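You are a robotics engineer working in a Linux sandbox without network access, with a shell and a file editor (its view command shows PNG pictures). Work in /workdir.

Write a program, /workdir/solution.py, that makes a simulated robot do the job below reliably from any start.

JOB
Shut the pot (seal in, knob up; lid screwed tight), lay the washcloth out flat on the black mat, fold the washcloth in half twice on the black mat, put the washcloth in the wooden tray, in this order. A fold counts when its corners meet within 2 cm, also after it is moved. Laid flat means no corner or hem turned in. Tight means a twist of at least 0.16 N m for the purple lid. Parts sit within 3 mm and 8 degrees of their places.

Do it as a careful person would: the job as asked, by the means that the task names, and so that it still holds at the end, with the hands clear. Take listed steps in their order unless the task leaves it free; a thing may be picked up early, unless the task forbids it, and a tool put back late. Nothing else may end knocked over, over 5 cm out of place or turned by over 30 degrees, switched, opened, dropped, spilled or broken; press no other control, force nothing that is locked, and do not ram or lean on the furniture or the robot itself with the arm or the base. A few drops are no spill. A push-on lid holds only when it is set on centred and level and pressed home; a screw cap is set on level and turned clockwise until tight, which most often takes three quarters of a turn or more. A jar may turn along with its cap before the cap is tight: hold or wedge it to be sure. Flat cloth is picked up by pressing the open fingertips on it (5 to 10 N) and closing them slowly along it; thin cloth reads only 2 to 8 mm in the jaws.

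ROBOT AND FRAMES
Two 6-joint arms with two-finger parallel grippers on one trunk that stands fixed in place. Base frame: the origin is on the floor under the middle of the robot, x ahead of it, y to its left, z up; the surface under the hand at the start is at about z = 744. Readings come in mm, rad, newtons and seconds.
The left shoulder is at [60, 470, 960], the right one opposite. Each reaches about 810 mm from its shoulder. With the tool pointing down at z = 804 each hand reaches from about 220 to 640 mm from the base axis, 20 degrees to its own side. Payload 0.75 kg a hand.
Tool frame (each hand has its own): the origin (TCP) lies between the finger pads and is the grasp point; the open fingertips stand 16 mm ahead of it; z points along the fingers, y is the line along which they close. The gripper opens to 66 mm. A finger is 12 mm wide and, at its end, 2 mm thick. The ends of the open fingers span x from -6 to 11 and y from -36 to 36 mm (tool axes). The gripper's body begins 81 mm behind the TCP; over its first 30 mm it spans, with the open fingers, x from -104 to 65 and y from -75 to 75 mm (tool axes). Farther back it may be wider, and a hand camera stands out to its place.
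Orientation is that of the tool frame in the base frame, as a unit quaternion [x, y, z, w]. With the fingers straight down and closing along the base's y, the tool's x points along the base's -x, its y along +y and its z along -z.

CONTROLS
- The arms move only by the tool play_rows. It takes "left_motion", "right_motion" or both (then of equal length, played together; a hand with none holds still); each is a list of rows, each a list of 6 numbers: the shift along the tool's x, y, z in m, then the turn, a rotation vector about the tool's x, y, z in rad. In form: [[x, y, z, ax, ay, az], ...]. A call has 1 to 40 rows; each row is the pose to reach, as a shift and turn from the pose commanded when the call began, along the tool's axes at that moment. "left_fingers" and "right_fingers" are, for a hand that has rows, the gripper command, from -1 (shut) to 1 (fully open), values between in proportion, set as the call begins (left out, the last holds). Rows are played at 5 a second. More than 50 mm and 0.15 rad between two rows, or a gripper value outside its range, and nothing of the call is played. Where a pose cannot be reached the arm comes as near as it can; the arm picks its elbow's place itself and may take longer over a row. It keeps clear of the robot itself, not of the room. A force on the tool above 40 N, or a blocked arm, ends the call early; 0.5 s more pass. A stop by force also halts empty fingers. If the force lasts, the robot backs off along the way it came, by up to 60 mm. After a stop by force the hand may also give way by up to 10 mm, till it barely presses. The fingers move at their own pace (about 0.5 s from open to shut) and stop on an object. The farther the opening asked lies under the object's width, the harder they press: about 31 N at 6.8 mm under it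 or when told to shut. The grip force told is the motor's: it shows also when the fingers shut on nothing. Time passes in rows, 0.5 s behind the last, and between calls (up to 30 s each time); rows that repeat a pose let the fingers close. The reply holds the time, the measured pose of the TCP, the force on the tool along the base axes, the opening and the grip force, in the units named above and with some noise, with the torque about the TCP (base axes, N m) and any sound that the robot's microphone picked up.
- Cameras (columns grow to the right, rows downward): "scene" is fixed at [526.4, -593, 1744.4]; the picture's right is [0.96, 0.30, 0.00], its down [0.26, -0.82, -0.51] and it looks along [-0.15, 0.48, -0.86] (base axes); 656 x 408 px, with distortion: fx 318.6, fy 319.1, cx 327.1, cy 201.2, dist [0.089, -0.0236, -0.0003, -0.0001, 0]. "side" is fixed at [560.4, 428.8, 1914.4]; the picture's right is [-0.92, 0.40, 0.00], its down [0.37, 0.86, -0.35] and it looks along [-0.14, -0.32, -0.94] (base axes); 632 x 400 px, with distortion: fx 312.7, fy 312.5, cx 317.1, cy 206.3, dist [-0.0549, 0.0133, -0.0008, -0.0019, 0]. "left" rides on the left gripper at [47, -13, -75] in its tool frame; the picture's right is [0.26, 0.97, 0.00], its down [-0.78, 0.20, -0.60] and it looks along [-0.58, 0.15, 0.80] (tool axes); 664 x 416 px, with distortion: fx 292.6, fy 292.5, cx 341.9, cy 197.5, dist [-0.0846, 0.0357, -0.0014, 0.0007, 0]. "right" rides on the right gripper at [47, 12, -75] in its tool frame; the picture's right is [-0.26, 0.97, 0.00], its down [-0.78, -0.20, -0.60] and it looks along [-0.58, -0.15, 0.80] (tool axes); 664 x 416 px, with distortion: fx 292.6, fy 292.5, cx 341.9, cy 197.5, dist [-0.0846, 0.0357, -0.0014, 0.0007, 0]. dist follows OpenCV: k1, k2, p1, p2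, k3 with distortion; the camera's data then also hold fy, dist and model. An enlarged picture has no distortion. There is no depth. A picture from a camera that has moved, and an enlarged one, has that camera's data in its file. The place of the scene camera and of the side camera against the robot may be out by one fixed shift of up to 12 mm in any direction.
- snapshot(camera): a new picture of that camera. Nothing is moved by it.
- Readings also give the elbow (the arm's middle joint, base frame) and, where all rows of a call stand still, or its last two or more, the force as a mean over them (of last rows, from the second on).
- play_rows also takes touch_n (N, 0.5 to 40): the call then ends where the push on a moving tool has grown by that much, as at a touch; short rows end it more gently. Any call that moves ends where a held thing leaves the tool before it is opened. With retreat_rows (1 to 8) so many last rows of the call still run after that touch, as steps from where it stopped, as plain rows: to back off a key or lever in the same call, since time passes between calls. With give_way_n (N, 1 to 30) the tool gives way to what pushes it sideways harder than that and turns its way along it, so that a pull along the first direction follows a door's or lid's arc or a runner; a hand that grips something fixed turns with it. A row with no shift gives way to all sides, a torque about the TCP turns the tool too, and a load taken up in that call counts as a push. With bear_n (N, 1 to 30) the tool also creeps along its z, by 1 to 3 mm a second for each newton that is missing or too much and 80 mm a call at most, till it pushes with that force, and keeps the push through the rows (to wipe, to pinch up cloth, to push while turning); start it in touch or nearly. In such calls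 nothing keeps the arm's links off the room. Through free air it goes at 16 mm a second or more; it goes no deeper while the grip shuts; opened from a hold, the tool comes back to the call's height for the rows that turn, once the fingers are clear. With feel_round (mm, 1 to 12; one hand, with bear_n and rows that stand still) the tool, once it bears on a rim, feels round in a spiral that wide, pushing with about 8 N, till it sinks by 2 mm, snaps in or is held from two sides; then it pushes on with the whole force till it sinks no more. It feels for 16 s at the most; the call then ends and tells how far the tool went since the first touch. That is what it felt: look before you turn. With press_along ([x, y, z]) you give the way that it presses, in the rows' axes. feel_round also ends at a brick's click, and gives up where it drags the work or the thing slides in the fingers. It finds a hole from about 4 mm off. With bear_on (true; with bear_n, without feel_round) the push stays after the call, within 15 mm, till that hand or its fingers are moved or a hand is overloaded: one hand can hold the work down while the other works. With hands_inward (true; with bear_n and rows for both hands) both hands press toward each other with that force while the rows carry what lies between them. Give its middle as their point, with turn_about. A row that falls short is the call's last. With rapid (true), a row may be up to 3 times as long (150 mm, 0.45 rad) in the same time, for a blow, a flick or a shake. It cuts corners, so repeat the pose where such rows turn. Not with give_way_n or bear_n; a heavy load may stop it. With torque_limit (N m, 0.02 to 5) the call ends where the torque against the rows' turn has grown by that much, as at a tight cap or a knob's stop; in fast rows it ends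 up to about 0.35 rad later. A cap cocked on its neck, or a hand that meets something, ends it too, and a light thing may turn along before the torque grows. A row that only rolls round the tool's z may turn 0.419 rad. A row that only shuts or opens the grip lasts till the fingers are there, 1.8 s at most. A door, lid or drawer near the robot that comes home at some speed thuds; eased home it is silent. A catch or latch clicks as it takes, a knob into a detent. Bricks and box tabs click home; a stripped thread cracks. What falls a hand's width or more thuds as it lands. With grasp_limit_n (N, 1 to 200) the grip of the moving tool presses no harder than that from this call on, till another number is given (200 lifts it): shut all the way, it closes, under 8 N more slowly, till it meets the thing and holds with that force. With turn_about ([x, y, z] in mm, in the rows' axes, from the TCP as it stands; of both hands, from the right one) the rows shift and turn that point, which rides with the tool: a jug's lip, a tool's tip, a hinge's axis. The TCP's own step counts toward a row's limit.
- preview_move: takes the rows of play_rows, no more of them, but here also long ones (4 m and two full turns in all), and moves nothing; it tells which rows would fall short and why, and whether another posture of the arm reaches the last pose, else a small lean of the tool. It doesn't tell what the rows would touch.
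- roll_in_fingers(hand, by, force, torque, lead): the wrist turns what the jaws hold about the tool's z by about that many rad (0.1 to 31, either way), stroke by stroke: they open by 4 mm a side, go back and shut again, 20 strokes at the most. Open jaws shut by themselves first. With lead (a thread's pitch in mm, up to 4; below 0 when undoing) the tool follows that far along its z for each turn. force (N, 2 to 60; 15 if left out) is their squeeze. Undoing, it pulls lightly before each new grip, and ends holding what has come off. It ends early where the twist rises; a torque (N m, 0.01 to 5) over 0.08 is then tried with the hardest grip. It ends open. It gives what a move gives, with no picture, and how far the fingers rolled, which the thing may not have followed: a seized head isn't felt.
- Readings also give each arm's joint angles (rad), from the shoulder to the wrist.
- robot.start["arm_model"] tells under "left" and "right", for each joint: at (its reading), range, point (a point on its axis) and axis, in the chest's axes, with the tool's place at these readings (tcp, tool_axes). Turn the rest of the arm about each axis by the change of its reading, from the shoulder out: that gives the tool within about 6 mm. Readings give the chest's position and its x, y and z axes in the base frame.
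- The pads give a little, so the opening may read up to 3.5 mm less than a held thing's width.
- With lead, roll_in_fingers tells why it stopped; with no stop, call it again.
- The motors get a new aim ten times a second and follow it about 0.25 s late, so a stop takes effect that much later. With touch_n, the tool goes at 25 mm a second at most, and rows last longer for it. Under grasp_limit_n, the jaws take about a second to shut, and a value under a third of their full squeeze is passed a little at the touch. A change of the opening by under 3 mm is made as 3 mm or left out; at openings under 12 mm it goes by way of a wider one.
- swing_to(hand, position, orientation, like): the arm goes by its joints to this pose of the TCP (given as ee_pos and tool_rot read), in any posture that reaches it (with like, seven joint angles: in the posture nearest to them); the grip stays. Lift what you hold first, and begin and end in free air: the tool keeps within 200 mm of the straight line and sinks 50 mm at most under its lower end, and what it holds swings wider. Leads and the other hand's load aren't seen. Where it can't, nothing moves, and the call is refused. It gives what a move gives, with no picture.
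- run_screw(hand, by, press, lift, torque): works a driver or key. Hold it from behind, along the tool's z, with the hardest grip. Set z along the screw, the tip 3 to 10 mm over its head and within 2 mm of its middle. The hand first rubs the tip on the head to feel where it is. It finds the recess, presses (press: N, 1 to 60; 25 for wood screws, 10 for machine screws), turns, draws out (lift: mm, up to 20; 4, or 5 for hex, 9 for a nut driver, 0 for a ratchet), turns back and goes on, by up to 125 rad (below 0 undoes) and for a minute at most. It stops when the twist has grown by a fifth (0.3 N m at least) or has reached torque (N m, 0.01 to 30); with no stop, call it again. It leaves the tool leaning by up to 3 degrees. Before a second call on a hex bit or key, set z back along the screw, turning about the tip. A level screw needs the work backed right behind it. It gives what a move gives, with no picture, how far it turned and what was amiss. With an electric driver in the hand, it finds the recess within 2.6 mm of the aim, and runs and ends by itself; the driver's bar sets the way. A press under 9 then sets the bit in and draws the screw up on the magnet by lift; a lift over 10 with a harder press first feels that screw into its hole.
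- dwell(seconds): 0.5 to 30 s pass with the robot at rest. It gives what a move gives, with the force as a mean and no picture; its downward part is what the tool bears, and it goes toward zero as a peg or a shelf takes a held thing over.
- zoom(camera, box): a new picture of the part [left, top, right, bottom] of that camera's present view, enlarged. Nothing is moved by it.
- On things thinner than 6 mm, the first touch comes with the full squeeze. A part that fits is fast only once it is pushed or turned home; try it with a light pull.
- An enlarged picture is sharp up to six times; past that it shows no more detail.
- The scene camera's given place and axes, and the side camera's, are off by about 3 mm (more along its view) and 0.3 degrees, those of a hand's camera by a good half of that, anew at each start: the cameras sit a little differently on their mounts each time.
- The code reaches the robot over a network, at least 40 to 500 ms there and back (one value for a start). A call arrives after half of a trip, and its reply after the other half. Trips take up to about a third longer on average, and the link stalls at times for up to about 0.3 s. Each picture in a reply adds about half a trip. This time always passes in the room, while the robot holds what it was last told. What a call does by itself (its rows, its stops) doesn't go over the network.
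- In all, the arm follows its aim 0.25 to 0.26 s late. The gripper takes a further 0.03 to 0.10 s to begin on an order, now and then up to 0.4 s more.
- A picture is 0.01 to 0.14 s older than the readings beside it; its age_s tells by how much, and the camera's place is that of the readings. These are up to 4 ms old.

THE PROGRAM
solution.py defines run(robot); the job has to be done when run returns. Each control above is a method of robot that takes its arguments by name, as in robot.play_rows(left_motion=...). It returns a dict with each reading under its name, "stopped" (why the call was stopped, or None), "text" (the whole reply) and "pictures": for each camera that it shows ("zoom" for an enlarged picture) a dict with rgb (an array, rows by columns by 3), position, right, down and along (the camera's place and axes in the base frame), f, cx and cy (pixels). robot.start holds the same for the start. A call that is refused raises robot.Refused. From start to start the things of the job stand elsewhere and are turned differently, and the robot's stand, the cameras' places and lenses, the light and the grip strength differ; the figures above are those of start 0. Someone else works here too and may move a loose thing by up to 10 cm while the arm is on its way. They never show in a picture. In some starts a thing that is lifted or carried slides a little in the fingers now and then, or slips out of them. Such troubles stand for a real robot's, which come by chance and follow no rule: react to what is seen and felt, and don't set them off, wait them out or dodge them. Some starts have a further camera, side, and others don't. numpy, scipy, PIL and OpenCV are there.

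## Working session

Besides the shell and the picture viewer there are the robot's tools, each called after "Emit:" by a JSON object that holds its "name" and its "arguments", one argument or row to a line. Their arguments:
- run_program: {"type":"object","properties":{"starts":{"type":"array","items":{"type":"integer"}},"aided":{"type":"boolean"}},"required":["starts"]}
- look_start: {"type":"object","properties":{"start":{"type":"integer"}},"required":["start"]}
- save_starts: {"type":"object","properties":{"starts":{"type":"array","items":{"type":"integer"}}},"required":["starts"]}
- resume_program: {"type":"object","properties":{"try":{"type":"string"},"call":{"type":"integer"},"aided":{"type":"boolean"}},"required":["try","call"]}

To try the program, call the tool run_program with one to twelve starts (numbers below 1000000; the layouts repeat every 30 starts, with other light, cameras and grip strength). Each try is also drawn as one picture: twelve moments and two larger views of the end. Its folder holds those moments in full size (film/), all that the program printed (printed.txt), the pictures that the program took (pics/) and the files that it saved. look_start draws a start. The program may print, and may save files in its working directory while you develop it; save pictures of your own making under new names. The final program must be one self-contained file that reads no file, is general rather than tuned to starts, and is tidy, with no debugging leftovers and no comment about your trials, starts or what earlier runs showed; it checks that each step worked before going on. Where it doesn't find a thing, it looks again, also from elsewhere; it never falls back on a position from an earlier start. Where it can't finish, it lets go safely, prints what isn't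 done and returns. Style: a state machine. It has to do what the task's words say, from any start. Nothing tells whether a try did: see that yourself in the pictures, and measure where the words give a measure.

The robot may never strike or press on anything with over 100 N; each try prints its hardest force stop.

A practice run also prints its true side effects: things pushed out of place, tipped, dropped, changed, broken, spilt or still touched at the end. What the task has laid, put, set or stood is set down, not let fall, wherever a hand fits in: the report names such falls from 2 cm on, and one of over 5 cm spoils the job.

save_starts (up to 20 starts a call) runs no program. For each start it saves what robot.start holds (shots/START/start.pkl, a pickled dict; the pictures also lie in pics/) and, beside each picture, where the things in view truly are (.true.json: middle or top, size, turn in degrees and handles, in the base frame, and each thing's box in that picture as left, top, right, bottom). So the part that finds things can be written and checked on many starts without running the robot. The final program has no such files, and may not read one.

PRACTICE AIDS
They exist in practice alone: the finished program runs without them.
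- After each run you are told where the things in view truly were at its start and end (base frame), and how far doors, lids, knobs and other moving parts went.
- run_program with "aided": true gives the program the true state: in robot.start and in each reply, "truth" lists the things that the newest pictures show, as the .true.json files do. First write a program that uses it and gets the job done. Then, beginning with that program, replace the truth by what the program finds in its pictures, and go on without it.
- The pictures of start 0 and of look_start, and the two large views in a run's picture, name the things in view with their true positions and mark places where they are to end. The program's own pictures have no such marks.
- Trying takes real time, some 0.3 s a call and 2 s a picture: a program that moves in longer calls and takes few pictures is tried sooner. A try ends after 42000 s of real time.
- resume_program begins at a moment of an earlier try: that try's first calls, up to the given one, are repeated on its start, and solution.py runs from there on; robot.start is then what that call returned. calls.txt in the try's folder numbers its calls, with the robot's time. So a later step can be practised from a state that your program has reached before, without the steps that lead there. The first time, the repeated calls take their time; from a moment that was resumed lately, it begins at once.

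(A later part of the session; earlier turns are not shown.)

```bash
cd /workdir && cat src/60_clothview.py src/62_tray.py
```

```text
CLOTH_SIDE = 296.0
CLOTH_THICKNESS = 1.5
CLOTH_Z = MAT_Z + CLOTH_THICKNESS
FIRST_STRIPE, STRIPE_PITCH = 30.0, 60.0


def yellowness(colour):
    return -0.5 * colour[..., 0] + 2 * colour[..., 1]


def cloth_masks(colour, step):
    """Where a plan shows cloth, and where it shows the cloth's white stripes."""
    yellow = cv2.morphologyEx((yellowness(colour) > 0.62).astype(np.uint8), cv2.MORPH_OPEN, disc(2 / step))
    blue, green, light = np.nan_to_num(colour).transpose(2, 0, 1)
    total, weight = (cv2.GaussianBlur(np.float32(image), (0, 0), 6 / step) for image in (light * yellow, yellow))
    shaded = (np.abs(blue + 0.53) < 0.1) & (green > -0.02) & (light > total / (weight + 1e-6) - 0.3)
    white = ((light > -0.05) & (blue < -0.2) & ~is_wood(colour)) | shaded
    white &= cv2.dilate(yellow, disc(12 / step)) > 0
    cloth = cv2.morphologyEx(yellow | white, cv2.MORPH_CLOSE, disc(7 / step))
    return cv2.morphologyEx(cloth, cv2.MORPH_OPEN, disc(2 / step)) > 0, (cloth > 0) & (yellow == 0)


def fit_line(points):
    """A point on the line, its direction from the first point to the last, and the largest miss."""
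    middle = points.mean(axis=0)
    direction = np.linalg.svd(points - middle)[2][0]
    direction = direction * np.sign(direction @ (points[-1] - points[0]) + 1e-9)
    return middle, direction, np.abs((points - middle) @ across(direction)).max()


def crossing(a, along_a, b, along_b):
    return a + along_a * ((b - a) @ across(along_b)) / (along_a @ across(along_b) + 1e-9)


class Spot:
    """A place on a straight stretch of the cloth's rim, and the way into the cloth from there."""

    def __init__(self, place, inward):
        self.place, self.inward = place, inward

    @staticmethod
    def between(first, second):
        """The middle of the side that runs anticlockwise from one corner to the other."""
        return Spot((first.place + second.place) / 2, across(unit(second.place - first.place)))

    def seen_in(self, view):
        """This spot, shifted in or out to where the rim lies in another view; None if that is not there."""
        offsets = view.outline[view.clear] - self.place
        depths = (offsets @ self.inward)[np.abs(offsets @ across(self.inward)) < 45]
        depths = depths[np.abs(depths) < 22]
        return Spot(self.place + np.median(depths) * self.inward, self.inward) if len(depths) > 8 else None


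class Edge(Spot):
    """A place on the cloth's outline."""

    def __init__(self, view, index):
        super().__init__(view.along(index, 0), across(unit(view.along(index, 16) - view.along(index, -16))))

    def seen_in(self, view):
        """The same edge in another view; None if it is not there."""
        distances = np.linalg.norm(view.outline - self.place, axis=1)
        edges = (Edge(view, index) for index in np.argsort(distances) if view.clear[index] and distances[index] < 22)
        return next((edge for edge in edges if edge.inward @ self.inward > 0.7), None)


class Corner:
    """A sharp bend of the cloth's outline.

    Its score tells how much it is like a flat corner of the hem, striped which leg the stripes run along,
    and gap how much of its tip is missing."""

    def __init__(self, view, index, span=np.arange(6, 35, 2)):
        lines = [fit_line(view.along(index, way * span)) for way in (1, -1)]
        self.view, self.index = view, index
        self.legs = np.array([line[1] for line in lines])
        self.angle = np.arccos(np.clip(self.legs[0] @ self.legs[1], -1, 1))
        self.inward = unit(self.legs.sum(axis=0))
        self.place = crossing(*lines[0][:2], *lines[1][:2])
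        self.gap = float(np.linalg.norm(view.outline - self.place, axis=1).min())
        if self.gap > 25:
            self.place, self.gap = view.outline[index], 25.0
        self.hems = [view.straight_run(index, way) for way in (1, -1)]
        square = abs(self.angle - np.pi / 2) < 0.35 and max(line[2] for line in lines) < 4
        patterns = [self.pattern(view, *legs) for legs in (self.legs, self.legs[::-1])]
        self.score = max(patterns) if square else 0.0
        self.striped = int(np.argmax(patterns))

    def seen_in(self, view):
        """The nearest corner like this one in another view, a true one if there is any; None if the cloth is gone."""
        for corners in (view.true_corners, view.corners):
            near = [c for c in corners if length(c.place - self.place) < 32 and c.inward @ self.inward > 0.6]
            if near:
                return min(near, key=lambda corner: length(corner.place - self.place))
        return self if np.linalg.norm(view.outline - self.place, axis=1).min() < 12 else None

    @property
    def tip(self):
        """The spot to scoop it by, across its very end."""
        return Spot(self.place + (self.gap - 6) * (6 < self.gap < 25) * self.inward, self.inward)

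    def leg_along(self, way):
        return int(np.argmax(self.legs @ way))

    def beside(self, leg, distance=22.0):
        """The spot on one of its hems, this far from the tip."""
        normal = across(self.legs[leg])
        return Spot(self.place + distance * self.legs[leg], normal * np.sign(normal @ self.inward))

    def pattern(self, view, along, other):
        """The share of a stripe along one hem that is white, less the share of white beside it."""
        def white(offsets):
            places = self.place + np.arange(6, 43, 4)[:, None, None] * along + np.array(offsets)[:, None] * other
            return view.at(view.stripes, places).mean()

        return max(white(stripe + np.array([-2, 0, 2])) - 2 * white(stripe + np.array([-21, -17, -13, 13, 17]))
                   for stripe in FIRST_STRIPE + np.array([-3, 0, 3]))


class SheetCorner(Corner):
    """The corner that lies farthest in a direction, from the hems' course beside it."""

    def __init__(self, view, direction):
        super().__init__(view, int(np.argmax(view.outline @ direction)), np.arange(16, 71, 2))

    def seen_in(self, view):
        """This corner, shifted to where its hems lie in another view; None if they are not there."""
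        offsets, normals, misses = view.outline[view.clear] - self.place, across(self.legs), []
        for leg, normal in zip(self.legs, normals):
            beside = (offsets @ normal)[(np.abs(offsets @ leg - 32) < 16) & (np.abs(offsets @ normal) < 14)]
            if len(beside) < 5:
                return None
            misses.append(np.median(beside))
        shifted = copy(self)
        shifted.place = self.place + np.linalg.lstsq(normals, misses, rcond=0.3)[0]
        return shifted


class ClothView:
    """The cloth as pictures show it from above: what all of them have as cloth at height z."""

    def __init__(self, plan, pictures, z=CLOTH_Z):
        self.plan = plan
        quiet, _DEV['nodump'] = _DEV.get('nodump'), True  # DEV
        self.parts = [ClothView(plan, [picture], z) for picture in pictures] if len(pictures) > 1 else []
        _DEV['nodump'] = quiet  # DEV
        seen = np.array([plan.draw(picture, z, picture.hidden) < 0.5 for picture in pictures])
        masks, stripes = np.swapaxes([cloth_masks(plan.draw(picture, z), plan.step) for picture in pictures], 0, 1)
        self.stripes = ((stripes & seen).sum(axis=0) / np.maximum(seen.sum(axis=0), 1)).astype(np.float32)
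        self.unseen = cv2.dilate((~seen.any(axis=0)).astype(np.float32), disc(4 / plan.step))
        mask = (masks & seen).any(axis=0) & (masks | ~seen).all(axis=0)
        contours = cv2.findContours(mask.astype(np.uint8), cv2.RETR_EXTERNAL, cv2.CHAIN_APPROX_NONE)[0]
        contour = max(contours, key=cv2.contourArea, default=None)
        self.area = 0.0 if contour is None else cv2.contourArea(contour) * plan.step ** 2
        self.found = self.area > 1200
        self.corners = []
        if self.found:
            self.mask = cv2.drawContours(np.zeros(plan.shape, np.uint8), [contour], -1, 1, -1) > 0
            self.middle = plan.xy[self.mask].mean(axis=0)
            self.trace(plan.place(contour[:, 0]))
            self.corners = [Corner(self, index) for index in self.bends()]
        if not quiet: dump_view(self, pictures, seen, z)  # DEV

    def trace(self, points):
        """The outline, a point every 2 mm, anticlockwise."""
        if (across(points - self.middle) * (np.roll(points, -1, axis=0) - points)).sum() < 0:
            points = points[::-1]
        points = np.mean([np.roll(points, k, axis=0) for k in range(-1, 2)], axis=0)
        run = np.r_[0, np.cumsum(np.linalg.norm(np.diff(points, axis=0, append=points[:1]), axis=1))]
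        marks = np.arange(0, run[-1], 2.0)
        self.outline = np.column_stack([np.interp(marks, run[:-1], c, period=run[-1]) for c in points.T])
        self.clear = self.at(self.unseen, self.outline[None])[0] < 0.5

    def at(self, image, places):
        cells = self.plan.cell(places).astype(np.float32)
        return cv2.remap(image, cells[..., 0], cells[..., 1], cv2.INTER_LINEAR, borderMode=cv2.BORDER_REPLICATE)

    def along(self, index, distance):
        return self.outline[(index + np.round(np.asarray(distance) / 2).astype(int)) % len(self.outline)]

    def bends(self):
        """Where the outline is in clear view and turns outwards most sharply."""
        ahead = unit(np.roll(self.outline, -10, axis=0) - self.outline)
        behind = unit(self.outline - np.roll(self.outline, 10, axis=0))
        bend = np.arctan2((across(behind) * ahead).sum(axis=1), (behind * ahead).sum(axis=1))
        near = range(-10, 11)
        sharpest = bend >= np.max([np.roll(bend, k) for k in near], axis=0)
        return np.flatnonzero(sharpest & (bend > 0.8) & np.all([np.roll(self.clear, k) for k in near], axis=0))

    def straight_run(self, index, way):
        """How far the outline runs on from a corner without a kink."""
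        for distance in range(24, int(CLOTH_SIDE), 6):
            first, last = (self.along(index, way * np.array([start, start + 16])) for start in (8, distance))
            if (unit(first[1] - first[0]) @ unit(last[1] - last[0]) < 0.9
                    or not self.clear[(index + way * (distance + 16) // 2) % len(self.clear)]):
                break
        return distance + 6

    @property
    def true_corners(self):
        """The corners of the hem that show in this view or in one of its pictures, the clearest first."""
        found = []
        for corner in sorted(chain(self.corners, *(part.corners for part in self.parts)), key=lambda c: -c.score):
            if corner.score > 0.45 and all(length(corner.place - other.place) > 20 for other in found):
                found.append(corner)
        return found


class Sheet:
    """The outline taken as a four-sided sheet: its corners anticlockwise from the far left, its sides and its fill."""

    def __init__(self, view):
        angle = wrap(np.radians(cv2.minAreaRect(view.outline.astype(np.float32))[2]), np.pi / 2)
        self.corners = [SheetCorner(view, heading(angle + (2 * k + 1) * np.pi / 4)) for k in range(4)]
        self.far_left, self.near_left, self.near_right, self.far_right = self.corners
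        self.places = np.array([corner.place for corner in self.corners])
        self.middle, self.turn = self.places.mean(axis=0), angle
        self.sides = np.linalg.norm(self.places - np.roll(self.places, -1, axis=0), axis=1)
        self.fill = view.area / max(cv2.contourArea(self.places.astype(np.float32)), 1.0)
        self.gaps = np.array([corner.gap for corner in self.corners])
        self.shown = view.clear.mean()
        log("sheet", self.middle, "sides", self.sides, "fill %.3f" % self.fill, "gaps", self.gaps, "shown", self.shown, "turn", np.degrees(angle), "scores", [round(float(c.score), 1) for c in self.corners])  # DEV

    def measures(self, depth, width, under, over, gap):
        """Whether it is a full rectangle of this depth and width, give or take."""
        misses = self.sides - [depth, width, depth, width]
        return bool(misses.min() > -under and misses.max() < over and abs(self.fill - 1) < 0.05
                    and self.gaps.max() < gap and self.shown > 0.85)


def hanging_length(picture, tip):
    """How far the cloth hangs down from tip; 0 if it does not."""
    step = 2.0
    sideways = at_height(across(unit((tip - picture.pose.p)[:2])), 0.0)
    drops, offsets = np.arange(0, tip[2] - MAT_Z, step), np.arange(-200, 201, step)
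    pixels = picture.project(tip - drops[:, None, None] * UP + offsets[:, None] * sideways)
    cloth = cloth_masks(picture.sample(pixels), step)[0]
    labels = cv2.connectedComponents(cloth.astype(np.uint8))[1]
    below = labels[(drops > 20) & (drops < 120)][:, np.abs(offsets) < 50]
    dump('hang', picture.sample(pixels, picture.rgb.astype(np.float32)) * (0.6 + 0.4 * cloth[..., None]))  # DEV
    if (below > 0).mean() < 0.15:
        return 0.0
    return float(drops[(labels == np.bincount(below[below > 0]).argmax()).any(axis=1)].max())


TRAY_HALF = np.array([168.0, 108.0])
TRAY_WALL = 11.0
TRAY_FLOOR_Z, TRAY_RIM_Z = TABLE_Z + 6, TABLE_Z + 28


def is_wood(colour):
    return (colour[..., 0] < -0.5) & (np.abs(colour[..., 1] + 0.06) < 0.085)


def find_tray(pictures, mat):
    """The tray is the rectangle of wood that has table or mat all round; None if it does not show."""
    plan, z = Plan(mat.place([30, -330]), 330, 4), TRAY_RIM_Z - 8
    seen = np.array([plan.draw(picture, z, picture.hidden) < 0.5 for picture in pictures])
    colour = np.array([plan.draw(picture, z) for picture in pictures])
    wood, bare, seen = ((mask & seen).any(axis=0).astype(np.float32)
                        for mask in (is_wood(colour), is_table(colour) | is_mat(colour), seen))

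    def share(image, mask):
        total, shown = (cv2.filter2D(i, -1, mask / np.float32(mask.sum()), borderType=cv2.BORDER_CONSTANT)
                        for i in (image, seen))
        return total / np.maximum(shown, 0.3)

    offsets = Plan([0, 0], 240, plan.step).xy
    best, best_score = None, 0.7
    for yaw in np.radians(np.arange(-90, 90, 3.0)):
        outside = (np.abs(Rectangle([0, 0], yaw).local(offsets)) - TRAY_HALF - TRAY_WALL).max(axis=2)
        score = share(wood - 2 * bare, outside < 0) + 0.5 * share(bare - wood, (outside > 0) & (outside < 20))
        if score.max() > best_score:
            best, best_score = Rectangle(plan.xy.reshape(-1, 2)[score.argmax()], yaw), score.max()
    log("tray", best and best.centre, best and np.degrees(best.yaw), best_score)  # DEV
    return best
```

```bash
cd /workdir && cat src/55_pot.py; ls exp | tr '\n' ' '; cat queue.txt; cat lg
```

```text
class PotWork:
    """Finds, carries and fits the pot's parts with the left hand."""

    TRAVEL_Z = TABLE_Z + 105
    # Where to look, from the mat's middle.
    SEARCH = ((-110, 330), (-110, 520), (-110, 140), (90, 330), (90, 520), (90, 140), (-200, 420), (-110, -40))
    # From the TCP to where the camera sees the pot past a held part.
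    ASIDE = np.array([28.0, 72.0, 0.0])
    KNOB_WIDTH, KNOB_HEIGHT, SEAL_DEPTH = 12.4, 12.0, 6.0
    LID_WIDTH, LID_DEPTH, THREAD_PITCH = 55.0, 5.0, 4.0
    SPREAD, TIGHT, HARD_PRESS = 38.0, 0.2, 32.5
    ROOM_TO_TURN = 105.0

    def __init__(self, rig, mat):
        self.rig, self.mat, self.arm = rig, mat, rig.left
        self.overviews = []
        self.pot = None
        self.taken_from = None

    def travel(self, pose, opening=None):
        """Up, across above everything on the table, and down to pose."""
        high = [end.shifted(max(0.0, self.TRAVEL_Z - end.tip[2]) * UP) for end in (self.arm.pose, pose)]
        return self.rig.move({self.arm: [high[0], halfway(self.arm, *high), high[1], pose]}, rest=2,
                             openings=None if opening is None else {self.arm: opening})

    def sightings(self, part):
        """Places where the part seems to stand: first in the pictures at hand, then in new ones."""
        plan, tried = Plan(self.mat.place([30, 280]), [300, 380], 2), []
        for source in self.overviews[::-1][:3] + [self.mat.place(place) for place in self.SEARCH]:
            if not isinstance(source, Picture):
                self.rig.move({self.arm: [lifted(self.arm, 860), watch_pose(self.arm, source, 400)]},
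                              speed=200, rest=2, openings={self.arm: FULL_OPENING})
                source = self.rig.look(self.arm.name)
                self.overviews.append(source)
            foot = part.spot(source, plan, tried)
            log("spot", part.name, foot)  # DEV
            if foot is not None:
                tried.append(foot)
                yield foot, source

    def grip_axes(self, part, foot, picture=None):
        """The hand's axes that keep it clear of the walls, and the fingers clear of what the picture shows."""
        around = np.array([[x, side * (part.radius + y), 0.0]
                           for x in (-12, 0, 12) for y in range(6, 46, 4) for side in (-1, 1)])
        for tilt in (0.0, -0.15, -0.3, -0.45):
            choices = []
            for change in np.arange(-2.4, 2.41, 0.1):
                yaw, cost = self.arm.azimuth(foot) + change, 0.3 * abs(change)
                if picture is not None:
                    colour = picture.sample(picture.project(foot + around @ tool_axes(yaw).T)[None])
                    cost += 4 * (~(is_table(colour) | (colour[..., 2] < -0.3) & ~is_purple(colour))).mean()
                if self.arm.reaches(Pose.with_tip(foot, tool_axes(yaw, tilt))):
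                    choices.append((cost, yaw))
            if choices:
                log("grip yaw", np.degrees(min(choices)[1]), "tilt", tilt, "cost", min(choices)[0])  # DEV
                return tool_axes(min(choices)[1], tilt)
        raise Trouble(f"the {part.name} is out of reach")

    def measure(self, part, foot, **options):
        self.close_up = self.rig.look_at(self.arm.name, part.box(foot, 14))
        return part.measure(self.close_up, foot, **options)

    def hover(self, part, known=None):
        """Brings the open hand over the part, trying a known place first; returns the part's exact place."""
        for foot, picture in chain([] if known is None else [(known, None)], self.sightings(part)):
            above = foot + (part.height + 30) * UP
            if length(self.arm.pose.tip - above) > 12 or self.arm.opening < FULL_OPENING - 5:
                self.travel(Pose.with_tip(above, self.grip_axes(part, foot, picture)), FULL_OPENING)
            foot = self.measure(part, at_height(foot, TABLE_Z), rise=2.0)
            if foot is not None:
                return foot
        raise Trouble(f"the {part.name} was not found")

    def grasp(self, foot, axes, clear_height, grip_height, width):
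        """Shuts the fingers on a round thing at grip_height over its foot; returns the foot in the tool frame."""
        arm, rig = self.arm, self.rig
        grip = Pose.with_tip(foot + grip_height * UP, axes)
        above = grip.shifted((clear_height - grip_height + 6) * UP)
        rig.move({arm: [halfway(arm, arm.pose, above.shifted(20 * UP)), above.shifted(20 * UP), above]},
                 speed=100, rest=2, openings={arm: width + 18})
        if rig.settle(arm, grip, 2.0, speed=50) or arm.pose.p[2] - grip.p[2] > 4:
            raise Trouble("the fingers came down on something")
        rig.shut([arm])
        log("   shut", arm.opening)  # DEV
        if abs(arm.opening + 1.5 - width) > 4:
            raise Trouble("the fingers did not close on the part")
        return arm.pose.R.T @ (foot - arm.pose.p)

    def pick(self, part, grip_height, width):
        held = self.grasp(self.hover(part), self.arm.pose.R, part.height, grip_height, width)
        self.taken_from = self.arm.pose
        return held

    def let_go(self, opening=FULL_OPENING):
        self.rig.ease([self.arm])
        self.rig.still([self.arm], 2, {self.arm: opening})
        self.rig.move({self.arm: self.arm.pose.shifted(42 * UP)}, speed=80, rest=1)
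        self.taken_from = None

    def put_back(self):
        """Sets a part that is still in the fingers down where it was taken."""
        if self.taken_from is not None and self.arm.opening > 6:
            self.travel(self.taken_from.shifted(25 * UP))
            self.rig.move({self.arm: self.taken_from}, speed=30, rest=1, touching=True)
        self.let_go(min(FULL_OPENING, self.arm.opening + 12))

    def bring(self, part, held):
        """Carries the held part to just over the pot; returns the pose in which its foot is level with the rim."""
        arm, rig = self.arm, self.rig
        start = arm.pose.R
        for change in sorted(np.arange(-2.4, 2.41, 0.1), key=abs):
            axes = turn((arm.azimuth(self.pot) + change - bearing(-start[:, 0])) * UP) @ start
            over = Pose(self.pot + (POT.height + 22) * UP - axes @ held, axes)
            aside = over.shifted(-at_height(axes @ self.ASIDE, 0.0))
            if arm.reaches(over.shifted(-40 * UP)) and arm.reaches(aside):
                break
        else:
            raise Trouble("the pot is out of reach")
        if self.travel(aside):
            raise Trouble(f"the {part.name} did not get to the pot")
        foot = self.measure(part, arm.pose.p + arm.pose.R @ held, reach=6.0, rise=6.0, held=True)
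        if foot is None:
            raise Trouble(f"the {part.name} does not sit in the fingers")
        log("held", held, arm.pose.R.T @ (foot - arm.pose.p))  # DEV
        held = arm.pose.R.T @ (foot - arm.pose.p)
        pot = self.measure(POT, self.pot)
        if pot is None:
            raise Trouble("the pot has moved")
        self.pot = pot
        level = Pose(pot + POT.height * UP - axes @ held, axes)
        rig.move({arm: [level.shifted(22 * UP), level.shifted(8 * UP)]}, speed=80, rest=2)
        if rig.settle(arm, level.shifted(3 * UP), speed=40):
            raise Trouble(f"the {part.name} did not get to the pot")
        return level

    def find_open_pot(self):
        """Looks into the pot; True if the seal is not in it."""
        self.pot = self.hover(POT, self.pot)
        return POT.coloured(self.close_up, self.pot, is_butter) > POT.coloured(self.close_up, self.pot, is_white)

    def insert_seal(self):
        level = self.bring(SEAL, self.pick(SEAL, 4.5, self.KNOB_WIDTH))
        seat = level.shifted(-self.SEAL_DEPTH * UP)
        self.rig.move({self.arm: seat}, speed=25, rest=1, touching=True)
        self.rig.press(self.arm, seat, 16)
        self.let_go(24)

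    def press_seal(self):
        """Presses on the knob with the shut fingers and so feels whether the seal is home."""
        arm, rig = self.arm, self.rig
        top = self.pot + (POT.height - self.SEAL_DEPTH + self.KNOB_HEIGHT) * UP
        touch = Pose(top - arm.pose.R @ lowest_nip(tilt_of(arm.pose.R)), arm.pose.R)
        rig.move({arm: touch.shifted(12 * UP)}, speed=80, rest=2, openings={arm: 0})
        rig.settle(arm, touch.shifted(6 * UP), 1.8, speed=40)
        rig.press(arm, touch, self.HARD_PRESS)
        rise = arm.pose.p[2] - touch.p[2]
        log("knob rise", rise)  # DEV
        self.let_go(0)
        if rise > 3.2:
            raise Trouble("the seal is not home")

    def make_room(self):
        """Shifts the pot from a wall that would keep the hand from turning."""
        shift = at_height(np.minimum(self.arm.walls - self.ROOM_TO_TURN - self.pot[:2], 0.0), 0.0)
        if length(shift) > 5:
            self.grasp(self.hover(POT, self.pot), self.arm.pose.R, POT.height + 8, 28.0, self.LID_WIDTH - 1)
            start = self.arm.pose
            self.rig.move({self.arm: [start.shifted(4 * UP), start.shifted(shift + 4 * UP), start.shifted(shift)]},
                          speed=50, rest=2)
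            self.let_go()
            self.pot = self.hover(POT, self.pot + shift)

    def set_lid_on(self):
        level = self.bring(LID, self.pick(LID, 6.0, self.LID_WIDTH))
        seat = level.shifted(-self.LID_DEPTH * UP)
        self.rig.move({self.arm: seat}, speed=25, rest=1, touching=True)
        self.rig.press(self.arm, seat, 10)
        log("lid rise", self.arm.pose.p[2] - seat.p[2])  # DEV
        if self.arm.pose.p[2] - seat.p[2] > 2.8:
            raise Trouble("the lid did not go over the neck")
        self.let_go()

    def free_rolls(self, tip):
        """The longest run of angles from the arm's own heading, clockwise, at which the hand has room."""
        runs = [[]]
        for change in np.arange(2.4, -2.41, -0.12):
            if self.arm.reaches(Pose.with_tip(tip, tool_axes(self.arm.azimuth(tip) + change))):
                runs[-1].append(change)
            else:
                runs.append([])
        if max(map(len, runs)) < 5:
            raise Trouble("there is no room to turn the lid")
        return max(runs, key=len)

    def turn_lid(self):
        """One clockwise stroke with the spread fingertips on the lid, pressing so that the pot stays.

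        Returns how far it turned and whether the lid came tight."""
        arm, rig = self.arm, self.rig
        self.pot = self.hover(CAPPED_POT, self.pot)
        top = self.pot + CAPPED_POT.height * UP
        rolls = self.free_rolls(top)
        touch = Pose.with_tip(top, tool_axes(arm.azimuth(top) + rolls[0]))
        above = touch.shifted(25 * UP)
        rig.move({arm: [halfway(arm, arm.pose, above), above]}, openings={arm: self.SPREAD})
        rig.settle(arm, touch.shifted(6 * UP), 1.5, speed=50)
        if rig.press(arm, touch, self.HARD_PRESS):
            raise Trouble("the fingertips did not come to bear on the lid")
        pushed, first = arm.aim, arm.roll(arm.pose)
        path = [Pose(pushed.p - self.THREAD_PITCH * angle / (2 * np.pi) * UP, pushed.R @ turn(angle * UP))
                for angle in rolls[0] - np.array(rolls[1:])]
        z0 = arm.pose.tip[2]  # DEV
        stopped = rig.play({arm: path}, touching=True, torque_limit=self.TIGHT)
        turned = first - arm.roll(arm.pose)
        log("stroke", np.degrees(turned), arm.force, arm.moment * 100, z0, arm.pose.tip - self.pot)  # DEV
        self.pot = at_height(arm.pose.tip, TABLE_Z)
        self.let_go(self.SPREAD)
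        return turned, "torque" in (stopped or "")


75_cloth_sideR.py base.py c1.py c2.py c3.py c4.py cal.py f1.py f2.py f3.py g1.py g2.py g3.py g4.py g5.py g6.py h1.py h2.py h3.py h4.py h5.py hyst.py k1.py lib.py m0.py m1.py m2.py m3.py m4.py m5.py m6.py n1.py n2.py n3.py n4.py n5.py n6.py p1.py p2.py p3.py p4.py pv.py s1.py s2.py s3.py s4.py t1.py z1.py z2.py ['140', dict(), dict(mode='corner', cd=13)]
#!/bin/bash
# lg RUNDIR... : short log ; X=extra pattern to drop, G=pattern to keep
cd /workdir; for r in "$@"; do for d in runs/$r*/; do echo "== $d"; grep -v "view area\|variant\|checkp\|calibrate\|told: {'stopped\|  T \|${X:-zzzz}" $d/log.txt -h | grep "${G:-.}" | cut -c1-${W:-190} | awk '{k=$0; sub(/^\[[^]]*\] /,"",k); if(k!=p)print; p=k}'; done; done
```

```bash
cd /workdir && ls runs/127*/ | head -30; grep -n "def fold_twice" -A48 runs/127_start24*/solution.py 2>/dev/null | head -90; G='REL\|VAR\|landed\|TAIL' W=200 ./lg 127
```

```text
calls.txt
ck.idx
ck_147_stow.pkl
d113_view.jpg
d114_view.jpg
d119_peek.jpg
d123_hang.jpg
d127_own.jpg
d130_view.jpg
d141_view.jpg
d146_fold2.jpg
film
film.png
lags.pkl
log.txt
pics
pics.pkl
printed.txt
solution.py
1957:    def fold_twice(self):
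1958-        """Lets the strip hang by one end, trails its tail over the mat, and brings the held end back on top of that."""
1959-        sheet, hands, side = self.sheet, self.hands, F['side']
1960-        far, near = hands.both[::side]
1961-        way = np.array([0.0, side])
1962-        ends = (sheet.far_left, sheet.near_left) if side > 0 else (sheet.far_right, sheet.near_right)
1963-
1964-        def plan(hand, corner):
1965-            if hand is far:
1966-                return hand.plan_straddle(corner, F['d'], F['w'], side * F['skew'])
1967-            return hand.plan_scoop(corner.beside(corner.leg_along(-way), 14), 0.0, (side,), F['sd'], F['sl'])
1968-
1969-        rel(self.rig, "start")  # DEV
1970-        corners = self.take(dict(zip((far, near), ends)), plan, CLOTH_Z + CLOTH_THICKNESS)
1971-        rel(self.rig, "pinched")  # DEV
1972-        first = {hand: hand.stance for hand in corners}
1973-        insets = {hand: first[hand][:2] - corner.place for hand, corner in corners.items()}
1974-        width = length(corners[far].place - corners[near].place) + F['taut']
1975-        log("insets", *insets.values(), "width", width)  # DEV
1976-
1977-        def at(end, back, z, apart=1.0):
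1978-            return {hand: stance(place - back * way + insets[hand], z, first[hand][3],
1979-                                 apart * np.array([0.3 * (hand is near), -0.45 * hand.arm.side]))
1980-                    for hand, place in zip((near, far), end)}
1981-
1982-        start = np.array([corners[near].place, corners[far].place])
1983-        tail = np.array([[start[0, 0] + x, side * F['u0']] for x in (0.0, width)])
1984-        hands.carry([at(start, 5, 30, 0.5), at(start, 30, 130), at(tail, -F['D'], 305)], 130, rest=5)
1985-        rel(self.rig, "hang"); show_hands(self.rig, "hang", 130)  # DEV
1986-        hands.carry([at(tail, 10 - F['D'], 272), at(tail, 80 - F['D'], 228), at(tail, F['turn'], F['zt'])], 110, rest=2)
1987-        rel(self.rig, "tail"); dump("own", np.hstack([self.rig.look(n).rgb for n in (LEFT, RIGHT)]))  # DEV
1988-        hands.carry([at(tail, 130, 138), at(tail, 85, 108)], 100, rest=2)
1989-        tail = self.find_tail(tail, way)
1990-        hands.carry([at(tail, 45, 62), at(tail, 15 + F['back'], 28, 0.7), at(tail, F['back'], F['zend'], 0.5)], 80, rest=2)
1991-        rel(self.rig, "placed")  # DEV
1992-        hands.lay_corners([near], self.NEARER, F['zb'])
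1993-        rel(self.rig, "brushed")  # DEV
1994-        hands.release([far], F['ro'])
1995-        self.look(tail.mean(axis=0) - CLOTH_SIDE / 4 * way, 150)
1996-        rel(self.rig, "fold2"); shots(self.rig, "fold2", self.sheet.places)  # DEV
1997-        if not (self.lies_quartered and self.lies_on_mat):
1998-            raise Trouble("the second fold is not neat")
1999-
2000-    def find_tail(self, tail, way):
2001-        """The near and far corner of the strip's tail, as the hands see them from under the end that they hold."""
2002-        view = self.see((LEFT, RIGHT), tail.mean(axis=0) - 20 * way, [120, 80], CLOTH_Z + CLOTH_THICKNESS)
2003-        corners = [corner for corner in view.corners + view.true_corners
2004-                   if length(corner.place - tail[0]) < 50 and corner.inward @ unit(-way - self.NEARER) > 0.9]
2005-        if not corners:
--
2199:    def fold_twice(self):
2200-        self.cloth.fold_twice()
2201-        self.steps_done = 3
2202-        return "stow"
2203-
2204-    def stow(self):
2205-        self.cloth.stow()
2206-        self.cloth.check_stowed()
2207-        self.steps_done = 4
2208-        return None
2209-
2210-
2211-def run(robot):
2212-    return dev_run(robot)  # DEV
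2213-    Job(robot).run()
2214-def experiment(job):
2215-    self = job.cloth
2216-    if self.sheet.sides.min() > 200: self.fold_once(); ck(job, 'fold_twice')
2217-    try: self.fold_twice()
2218-    except Trouble as t: log('TROUBLE', t)
2219-    ck(job, 'stow')
2220-PARAMS.update(dict(peek=1,queue=1))  # DEV
== runs/127_start24/
[110 170s] VAR 0 {'skew': -0.35}
[111 170s] REL start BR [458,-103,9] TR-BR [-3,1,-8] BL [464,191,10] TL-BL [-1,2,-9]
[116 178s]   landed left [456.8 183.8   0. ] off [0.7 0.5 2.4] yaw 26.72 lean [0. 0.] roll 0.13 [ 0.2  0.9 11.2]
[116 178s]   landed right [325.1 183.3   1.5] off [1.7 4.6 0.9] yaw 87.42 lean [ 6.8 39.8] roll 3.8 [-1.   1.4  9.3]
[120 180s] REL pinched BR [458,-100,9] TR-BR [-3,0,-8] BL [452,182,16] TL-BL [7,3,-15]
[122 185s] REL hang BR [445,112,32] TR-BR [-3,12,-8] BL [454,155,313] TL-BL [7,-3,-15]
[125 190s] REL tail BR [443,48,1] TR-BR [-6,8,3] BL [450,-98,172] TL-BL [11,-7,-12]
[130 192s] TAIL 54 plan [321.  55.] [465.8  55. ] found [295.4  59.4] [439.8  49.2]
[132 196s] REL placed BR [443,48,1] TR-BR [-6,8,2] BL [429,41,26] TL-BL [7,1,-15] BL-BR [-14,-7,25] ALL 29.5 xy 17.0
[135 200s] REL brushed BR [443,48,1] TR-BR [-6,8,2] BL [429,41,26] TL-BL [7,1,-15] BL-BR [-14,-7,25] ALL 29.5 xy 17.0
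[142 206s] REL fold2 BR [443,48,1] TR-BR [-6,8,2] BL [431,49,17] TL-BL [3,2,-12] BL-BR [-12,1,16] ALL 20.0 xy 12.0
```

```bash
cd /workdir && cat exp/z1.py; cat src/40_survey.py; cat tools/ed.py; cat tools/summ.py
```

```text
F.update(side=1, f1=1, own=0, u0=50, D=60, turn=175, zt=140, sd=16, along=14, zend=8, stow=1, back=0, sroll=0.3, dx=0, ly=0.45)
def snap(rig, name, centre, half=110, top=800):
    box = np.array([[centre[0] + a * half, centre[1] + b * half, z] for a in (-1, 1) for b in (-1, 1) for z in (744, top)])
    dump(name, rig.look_at('scene', box).rgb); rel(rig, name)
def own(rig, name):
    if F.get('own', 1): dump(name + '_own', np.hstack([rig.look(n).rgb for n in (LEFT, RIGHT)]))
def experiment(job):
    self = job.cloth; rig = job.rig; hands = self.hands; s = F['side']
    if self.sheet.sides.min() > 200: self.fold_once(); ck(job, 'fold_twice')
    sheet = self.sheet
    far, near = hands.both[::s]
    A, B = (sheet.far_left, sheet.near_left) if s > 0 else (sheet.far_right, sheet.near_right)
    rel(rig, 'start')
    U = np.array([0.0, s])
    def plan(hand, c):
        if hand is far: return hand.plan_straddle(c)
        return hand.plan_scoop(c.beside(c.leg_along(-U), F['along']), 0.0, (s,), F['sd'], 2)
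    seen = self.take({far: A, near: B}, plan, CLOTH_Z + 1.5); rel(rig, 'pinched')
    first = {h: h.stance.copy() for h in hands.both}
    inset = {h: (first[h][:2] - seen[h].place) for h in hands.both}; log('inset', inset.values())
    def at(u, z, apart=1.0, shift=None):
        out = {}
        for h, f in first.items():
            lean = np.array([0.0 if h is far else F['sroll'], -h.arm.side * F['ly']]) * apart
            out[h] = stance([f[0] + F['dx'], s * u + inset[h][1]] + (np.zeros(2) if shift is None else shift[h]), z, f[3], lean)
        return out
    uh, u0, D = s * A.place[1], F['u0'], F['D']
    hands.carry([at(uh - 5, 30, 0.5), at(uh - 40, 130), at(u0 + D - 60, 305), at(u0 + D, 305)], 130, rest=5)
    snap(rig, 'hang', far.place - [70, 0, 0], 110, 1060)
    hands.carry([at(u0 + D - 10, 272), at(u0 + D - 80, 228), at(u0 - F['turn'], F['zt'])], 110, rest=2)
    snap(rig, 'tail', [far.place[0] - 70, s * (u0 - 60)], 130, 900)
    own(rig, 'turn'); hands.carry([at(u0 - 143, 140), at(u0 - 85, 108)], 100, rest=2); own(rig, 'mid')
    hands.carry([at(u0 - 45, 62)], 100, rest=2); own(rig, 'over')
    snap(rig, 'over', [far.place[0] - 70, s * (u0 - 60)], 110, 850)
    c = true_corners(rig); tail = c[np.argsort(c[:, 2])[:2]].mean(0)[:2]
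    d = tail - (far.stance[:2] - inset[far]); log('tail', tail, 'd', d)
    shift = {far: d * [1, 0], near: d * [1, 0]}; u1 = s * tail[1] + F['back']
    hands.carry([at(u1 - 15, 28, 0.7, shift), at(u1, F['zend'], 0.5, shift)], 70, rest=2); rel(rig, 'placed')
    hands.release(hands.both)
    self.look(np.array([far.stance[0] - 64, s * (u1 - 74)]), 150)
    rel(rig, "fold2"); shots(rig, "fold2", self.sheet.places)
    if F['stow']: ck(job, 'stow'); self.stow(); self.check_stowed()
def within_reach(arm, pose):
    """The pose, drawn in towards the shoulder as far as it needs to be."""
    for _ in range(40):
        if length(arm.wrist(arm.reading_for(pose, 1)) - arm.shoulder) < arm.STRETCH - 5:
            break
        pose = pose.shifted(-10 * at_height(heading(arm.azimuth(pose.p)), 0.0))
    return pose


def lifted(arm, z):
    """The hand's pose, raised to z if it is lower."""
    here = arm.pose
    return within_reach(arm, Pose(at_height(here.p, max(here.p[2], z)), here.R))


def halfway(arm, first, second):
    """Halfway from one pose to the other, turning the way that the wrist can."""
    middle = (first.p + second.p) / 2
    yaw = arm.azimuth(middle) + (arm.roll(first) + arm.roll(second)) / 2
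    lean = unit(first.R[:, 2] + second.R[:, 2])
    return Pose(middle, tool_axes(yaw, np.arccos(-lean[2]), bearing(lean)))


def aim_pose(arm, eye, target):
    """The camera stands at eye and sees target between the open fingers."""
    sight = unit([0, 0, FINGER_TIP] - arm.mount.p)
    side = unit(np.cross(sight, np.cross([0, 1, 0], sight)))
    line = unit(target - eye)
    axes = tool_axes(bearing(line), np.arccos(-line[2])) @ np.array([np.cross(side, sight), side, sight])
    return Pose(eye - axes @ arm.mount.p, axes)


def watch_pose(arm, target, distance=540.0):
    """The camera sees target from this distance, from as steeply above as it can, just short of the fingertips."""
    target = at_height(target, MAT_Z)
    beyond = target + at_height(0.13 * distance * heading(arm.azimuth(target)), 0.0)
    for slant in np.arange(0.2, 1.3, 0.04):
        pose = aim_pose(arm, target - distance * tool_axes(arm.azimuth(target), slant)[:, 2], beyond)
        if arm.reaches(pose, arm.STRETCH - 15):
            break
    return pose


def rest_pose(arm):
    return Pose(arm.shoulder + [230, -arm.side * 30, 60], tool_axes(-arm.side * 0.15))


def park(rig, arms=None):
    """Up first, then back beside the shoulder, where no view of the table is blocked."""
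    rig.move({arm: [lifted(arm, 880), rest_pose(arm)] for arm in arms or rig.arms}, speed=200)


# Places from the mat's middle (y to the arm's own side), height, yaw and tilt in degrees.
SURVEY_VIEWS = ((-200, 330, 990, -50, -15), (-200, 150, 1010, -25, -10), (-230, 150, 900, 10, 15),
                (-60, 160, 890, -50, 30), (20, 230, 960, -115, 20), (-120, 260, 930, -80, 0))


def finger_mask(pictures):
    """Pixels that are dark in all of a hand's pictures."""
    light = np.sort([picture.colour[..., 2] for picture in pictures], axis=0)[-2]
    return cv2.dilate((light < -0.85).astype(np.uint8), disc(5)).astype(np.float32)


def calibrate_arms(rig, mat):
    pictures = {arm: [] for arm in rig.arms}
    for x, y, z, yaw, tilt in SURVEY_VIEWS:
        goals = {}
        for arm in rig.arms:
            place = at_height(mat.place([x, arm.side * y]), z)
            axes = tool_axes(arm.side * np.radians(yaw), np.radians(tilt), arm.azimuth(place))
            goals[arm] = within_reach(arm, Pose(place, axes))
        rig.move(goals, speed=200, rest=2)
        for arm in rig.arms:
            pictures[arm].append(rig.look(arm.name))
    for arm in rig.arms:
        arm.fingers = finger_mask(pictures[arm])
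    return all([arm.calibrate(pictures[arm], mat, (60, 40, 20, 10, 5)) > 150 for arm in rig.arms])


def sub(path, old, new, count=1):
    s = open(path).read(); assert old in s, (path, old[:60]); open(path, 'w').write(s.replace(old, new, count))
def cut(path, start, end, new=''):
    s = open(path).read(); a = s.index(start); b = s.index(end, a) if end else len(s); open(path, 'w').write(s[:a] + new + s[b:])
G, PIC, A, SV, RD, PT, V, T, H, C, M = ('/workdir/src/%s.py' % n for n in '10_geometry 20_picture 30_arm 40_survey 50_rounds 55_pot 60_clothview 62_tray 70_hand 75_cloth 90_main'.split())
# one line per attempt
import sys,glob,re
for d in sorted(sum((glob.glob('/workdir/runs/%s*'%a) for a in sys.argv[1:]),[])):
    out=[];cl='';state='';sh=[]
    for l in open(d+'/log.txt'):
        m=re.match(r'\[(\d+) (\d+)s\] (.*)',l)
        if not m:
            if 'Error' in l: out.append('EXC '+l.strip())
            continue
        n,t,x=m.groups()
        if x.startswith('cloth'): cl=x
        if x.startswith('STATE'):
            state=x.split()[1]
            if not re.search('judge|find_cl|survey|look_into',x): out.append(('\n   ' if 'fold_once' in x else '')+state.replace('fold_once','F1').replace('fold_twice','F2').replace('trail','t').replace('stretch','s')+'@'+n)
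        if x.startswith('HANG'): out.append(x.split()[1][0].upper()+x.split()[2][:-2])
        if x.startswith('TROUBLE'): out.append('!'+' '.join(x.split()[2:])[:26].replace(' ','_')+'@'+n)
        k=re.match(r' *shut (\w)\w+ ([\d.]+)',x)
        if k and float(k.group(2))<=.3: out.append('EMPTY@'+n)
        elif k and state in('fold_once','fold_twice','stow'): out.append(k.group(1)+k.group(2))
        if 'out of reach' in x and 'told' in x: out.append('OOR@'+n)
        if 'stopped:' in x: out.append('STOP@'+n+'('+x.split('stopped:')[1].split(':')[-1][:25]+')')
        if 'END MOVED' in x: out.append('mv'+x.split()[-1][:4])
        if x.startswith('sheet') and state in('lay','fold_once','fold_twice','stow'):
            k=re.search(r'open ([\d.]+) top ([\d.]+) pairs (\d+) all (\d+)',cl); g=max(map(float,re.search(r'gaps \[(.*?)\]',x).group(1).split()))
            if k: out.append('[%s g%.0f]'%({'lay':'o'+k.group(1),'fold_once':'p'+k.group(3)}.get(state,'A'+k.group(4)),g))
            else: out.append('[g%.0f]'%g)
        if x.startswith(('END steps','HALT')): out.append(x+' '+t+'s')
    print(d.split('/')[-1],' '.join(out))
```

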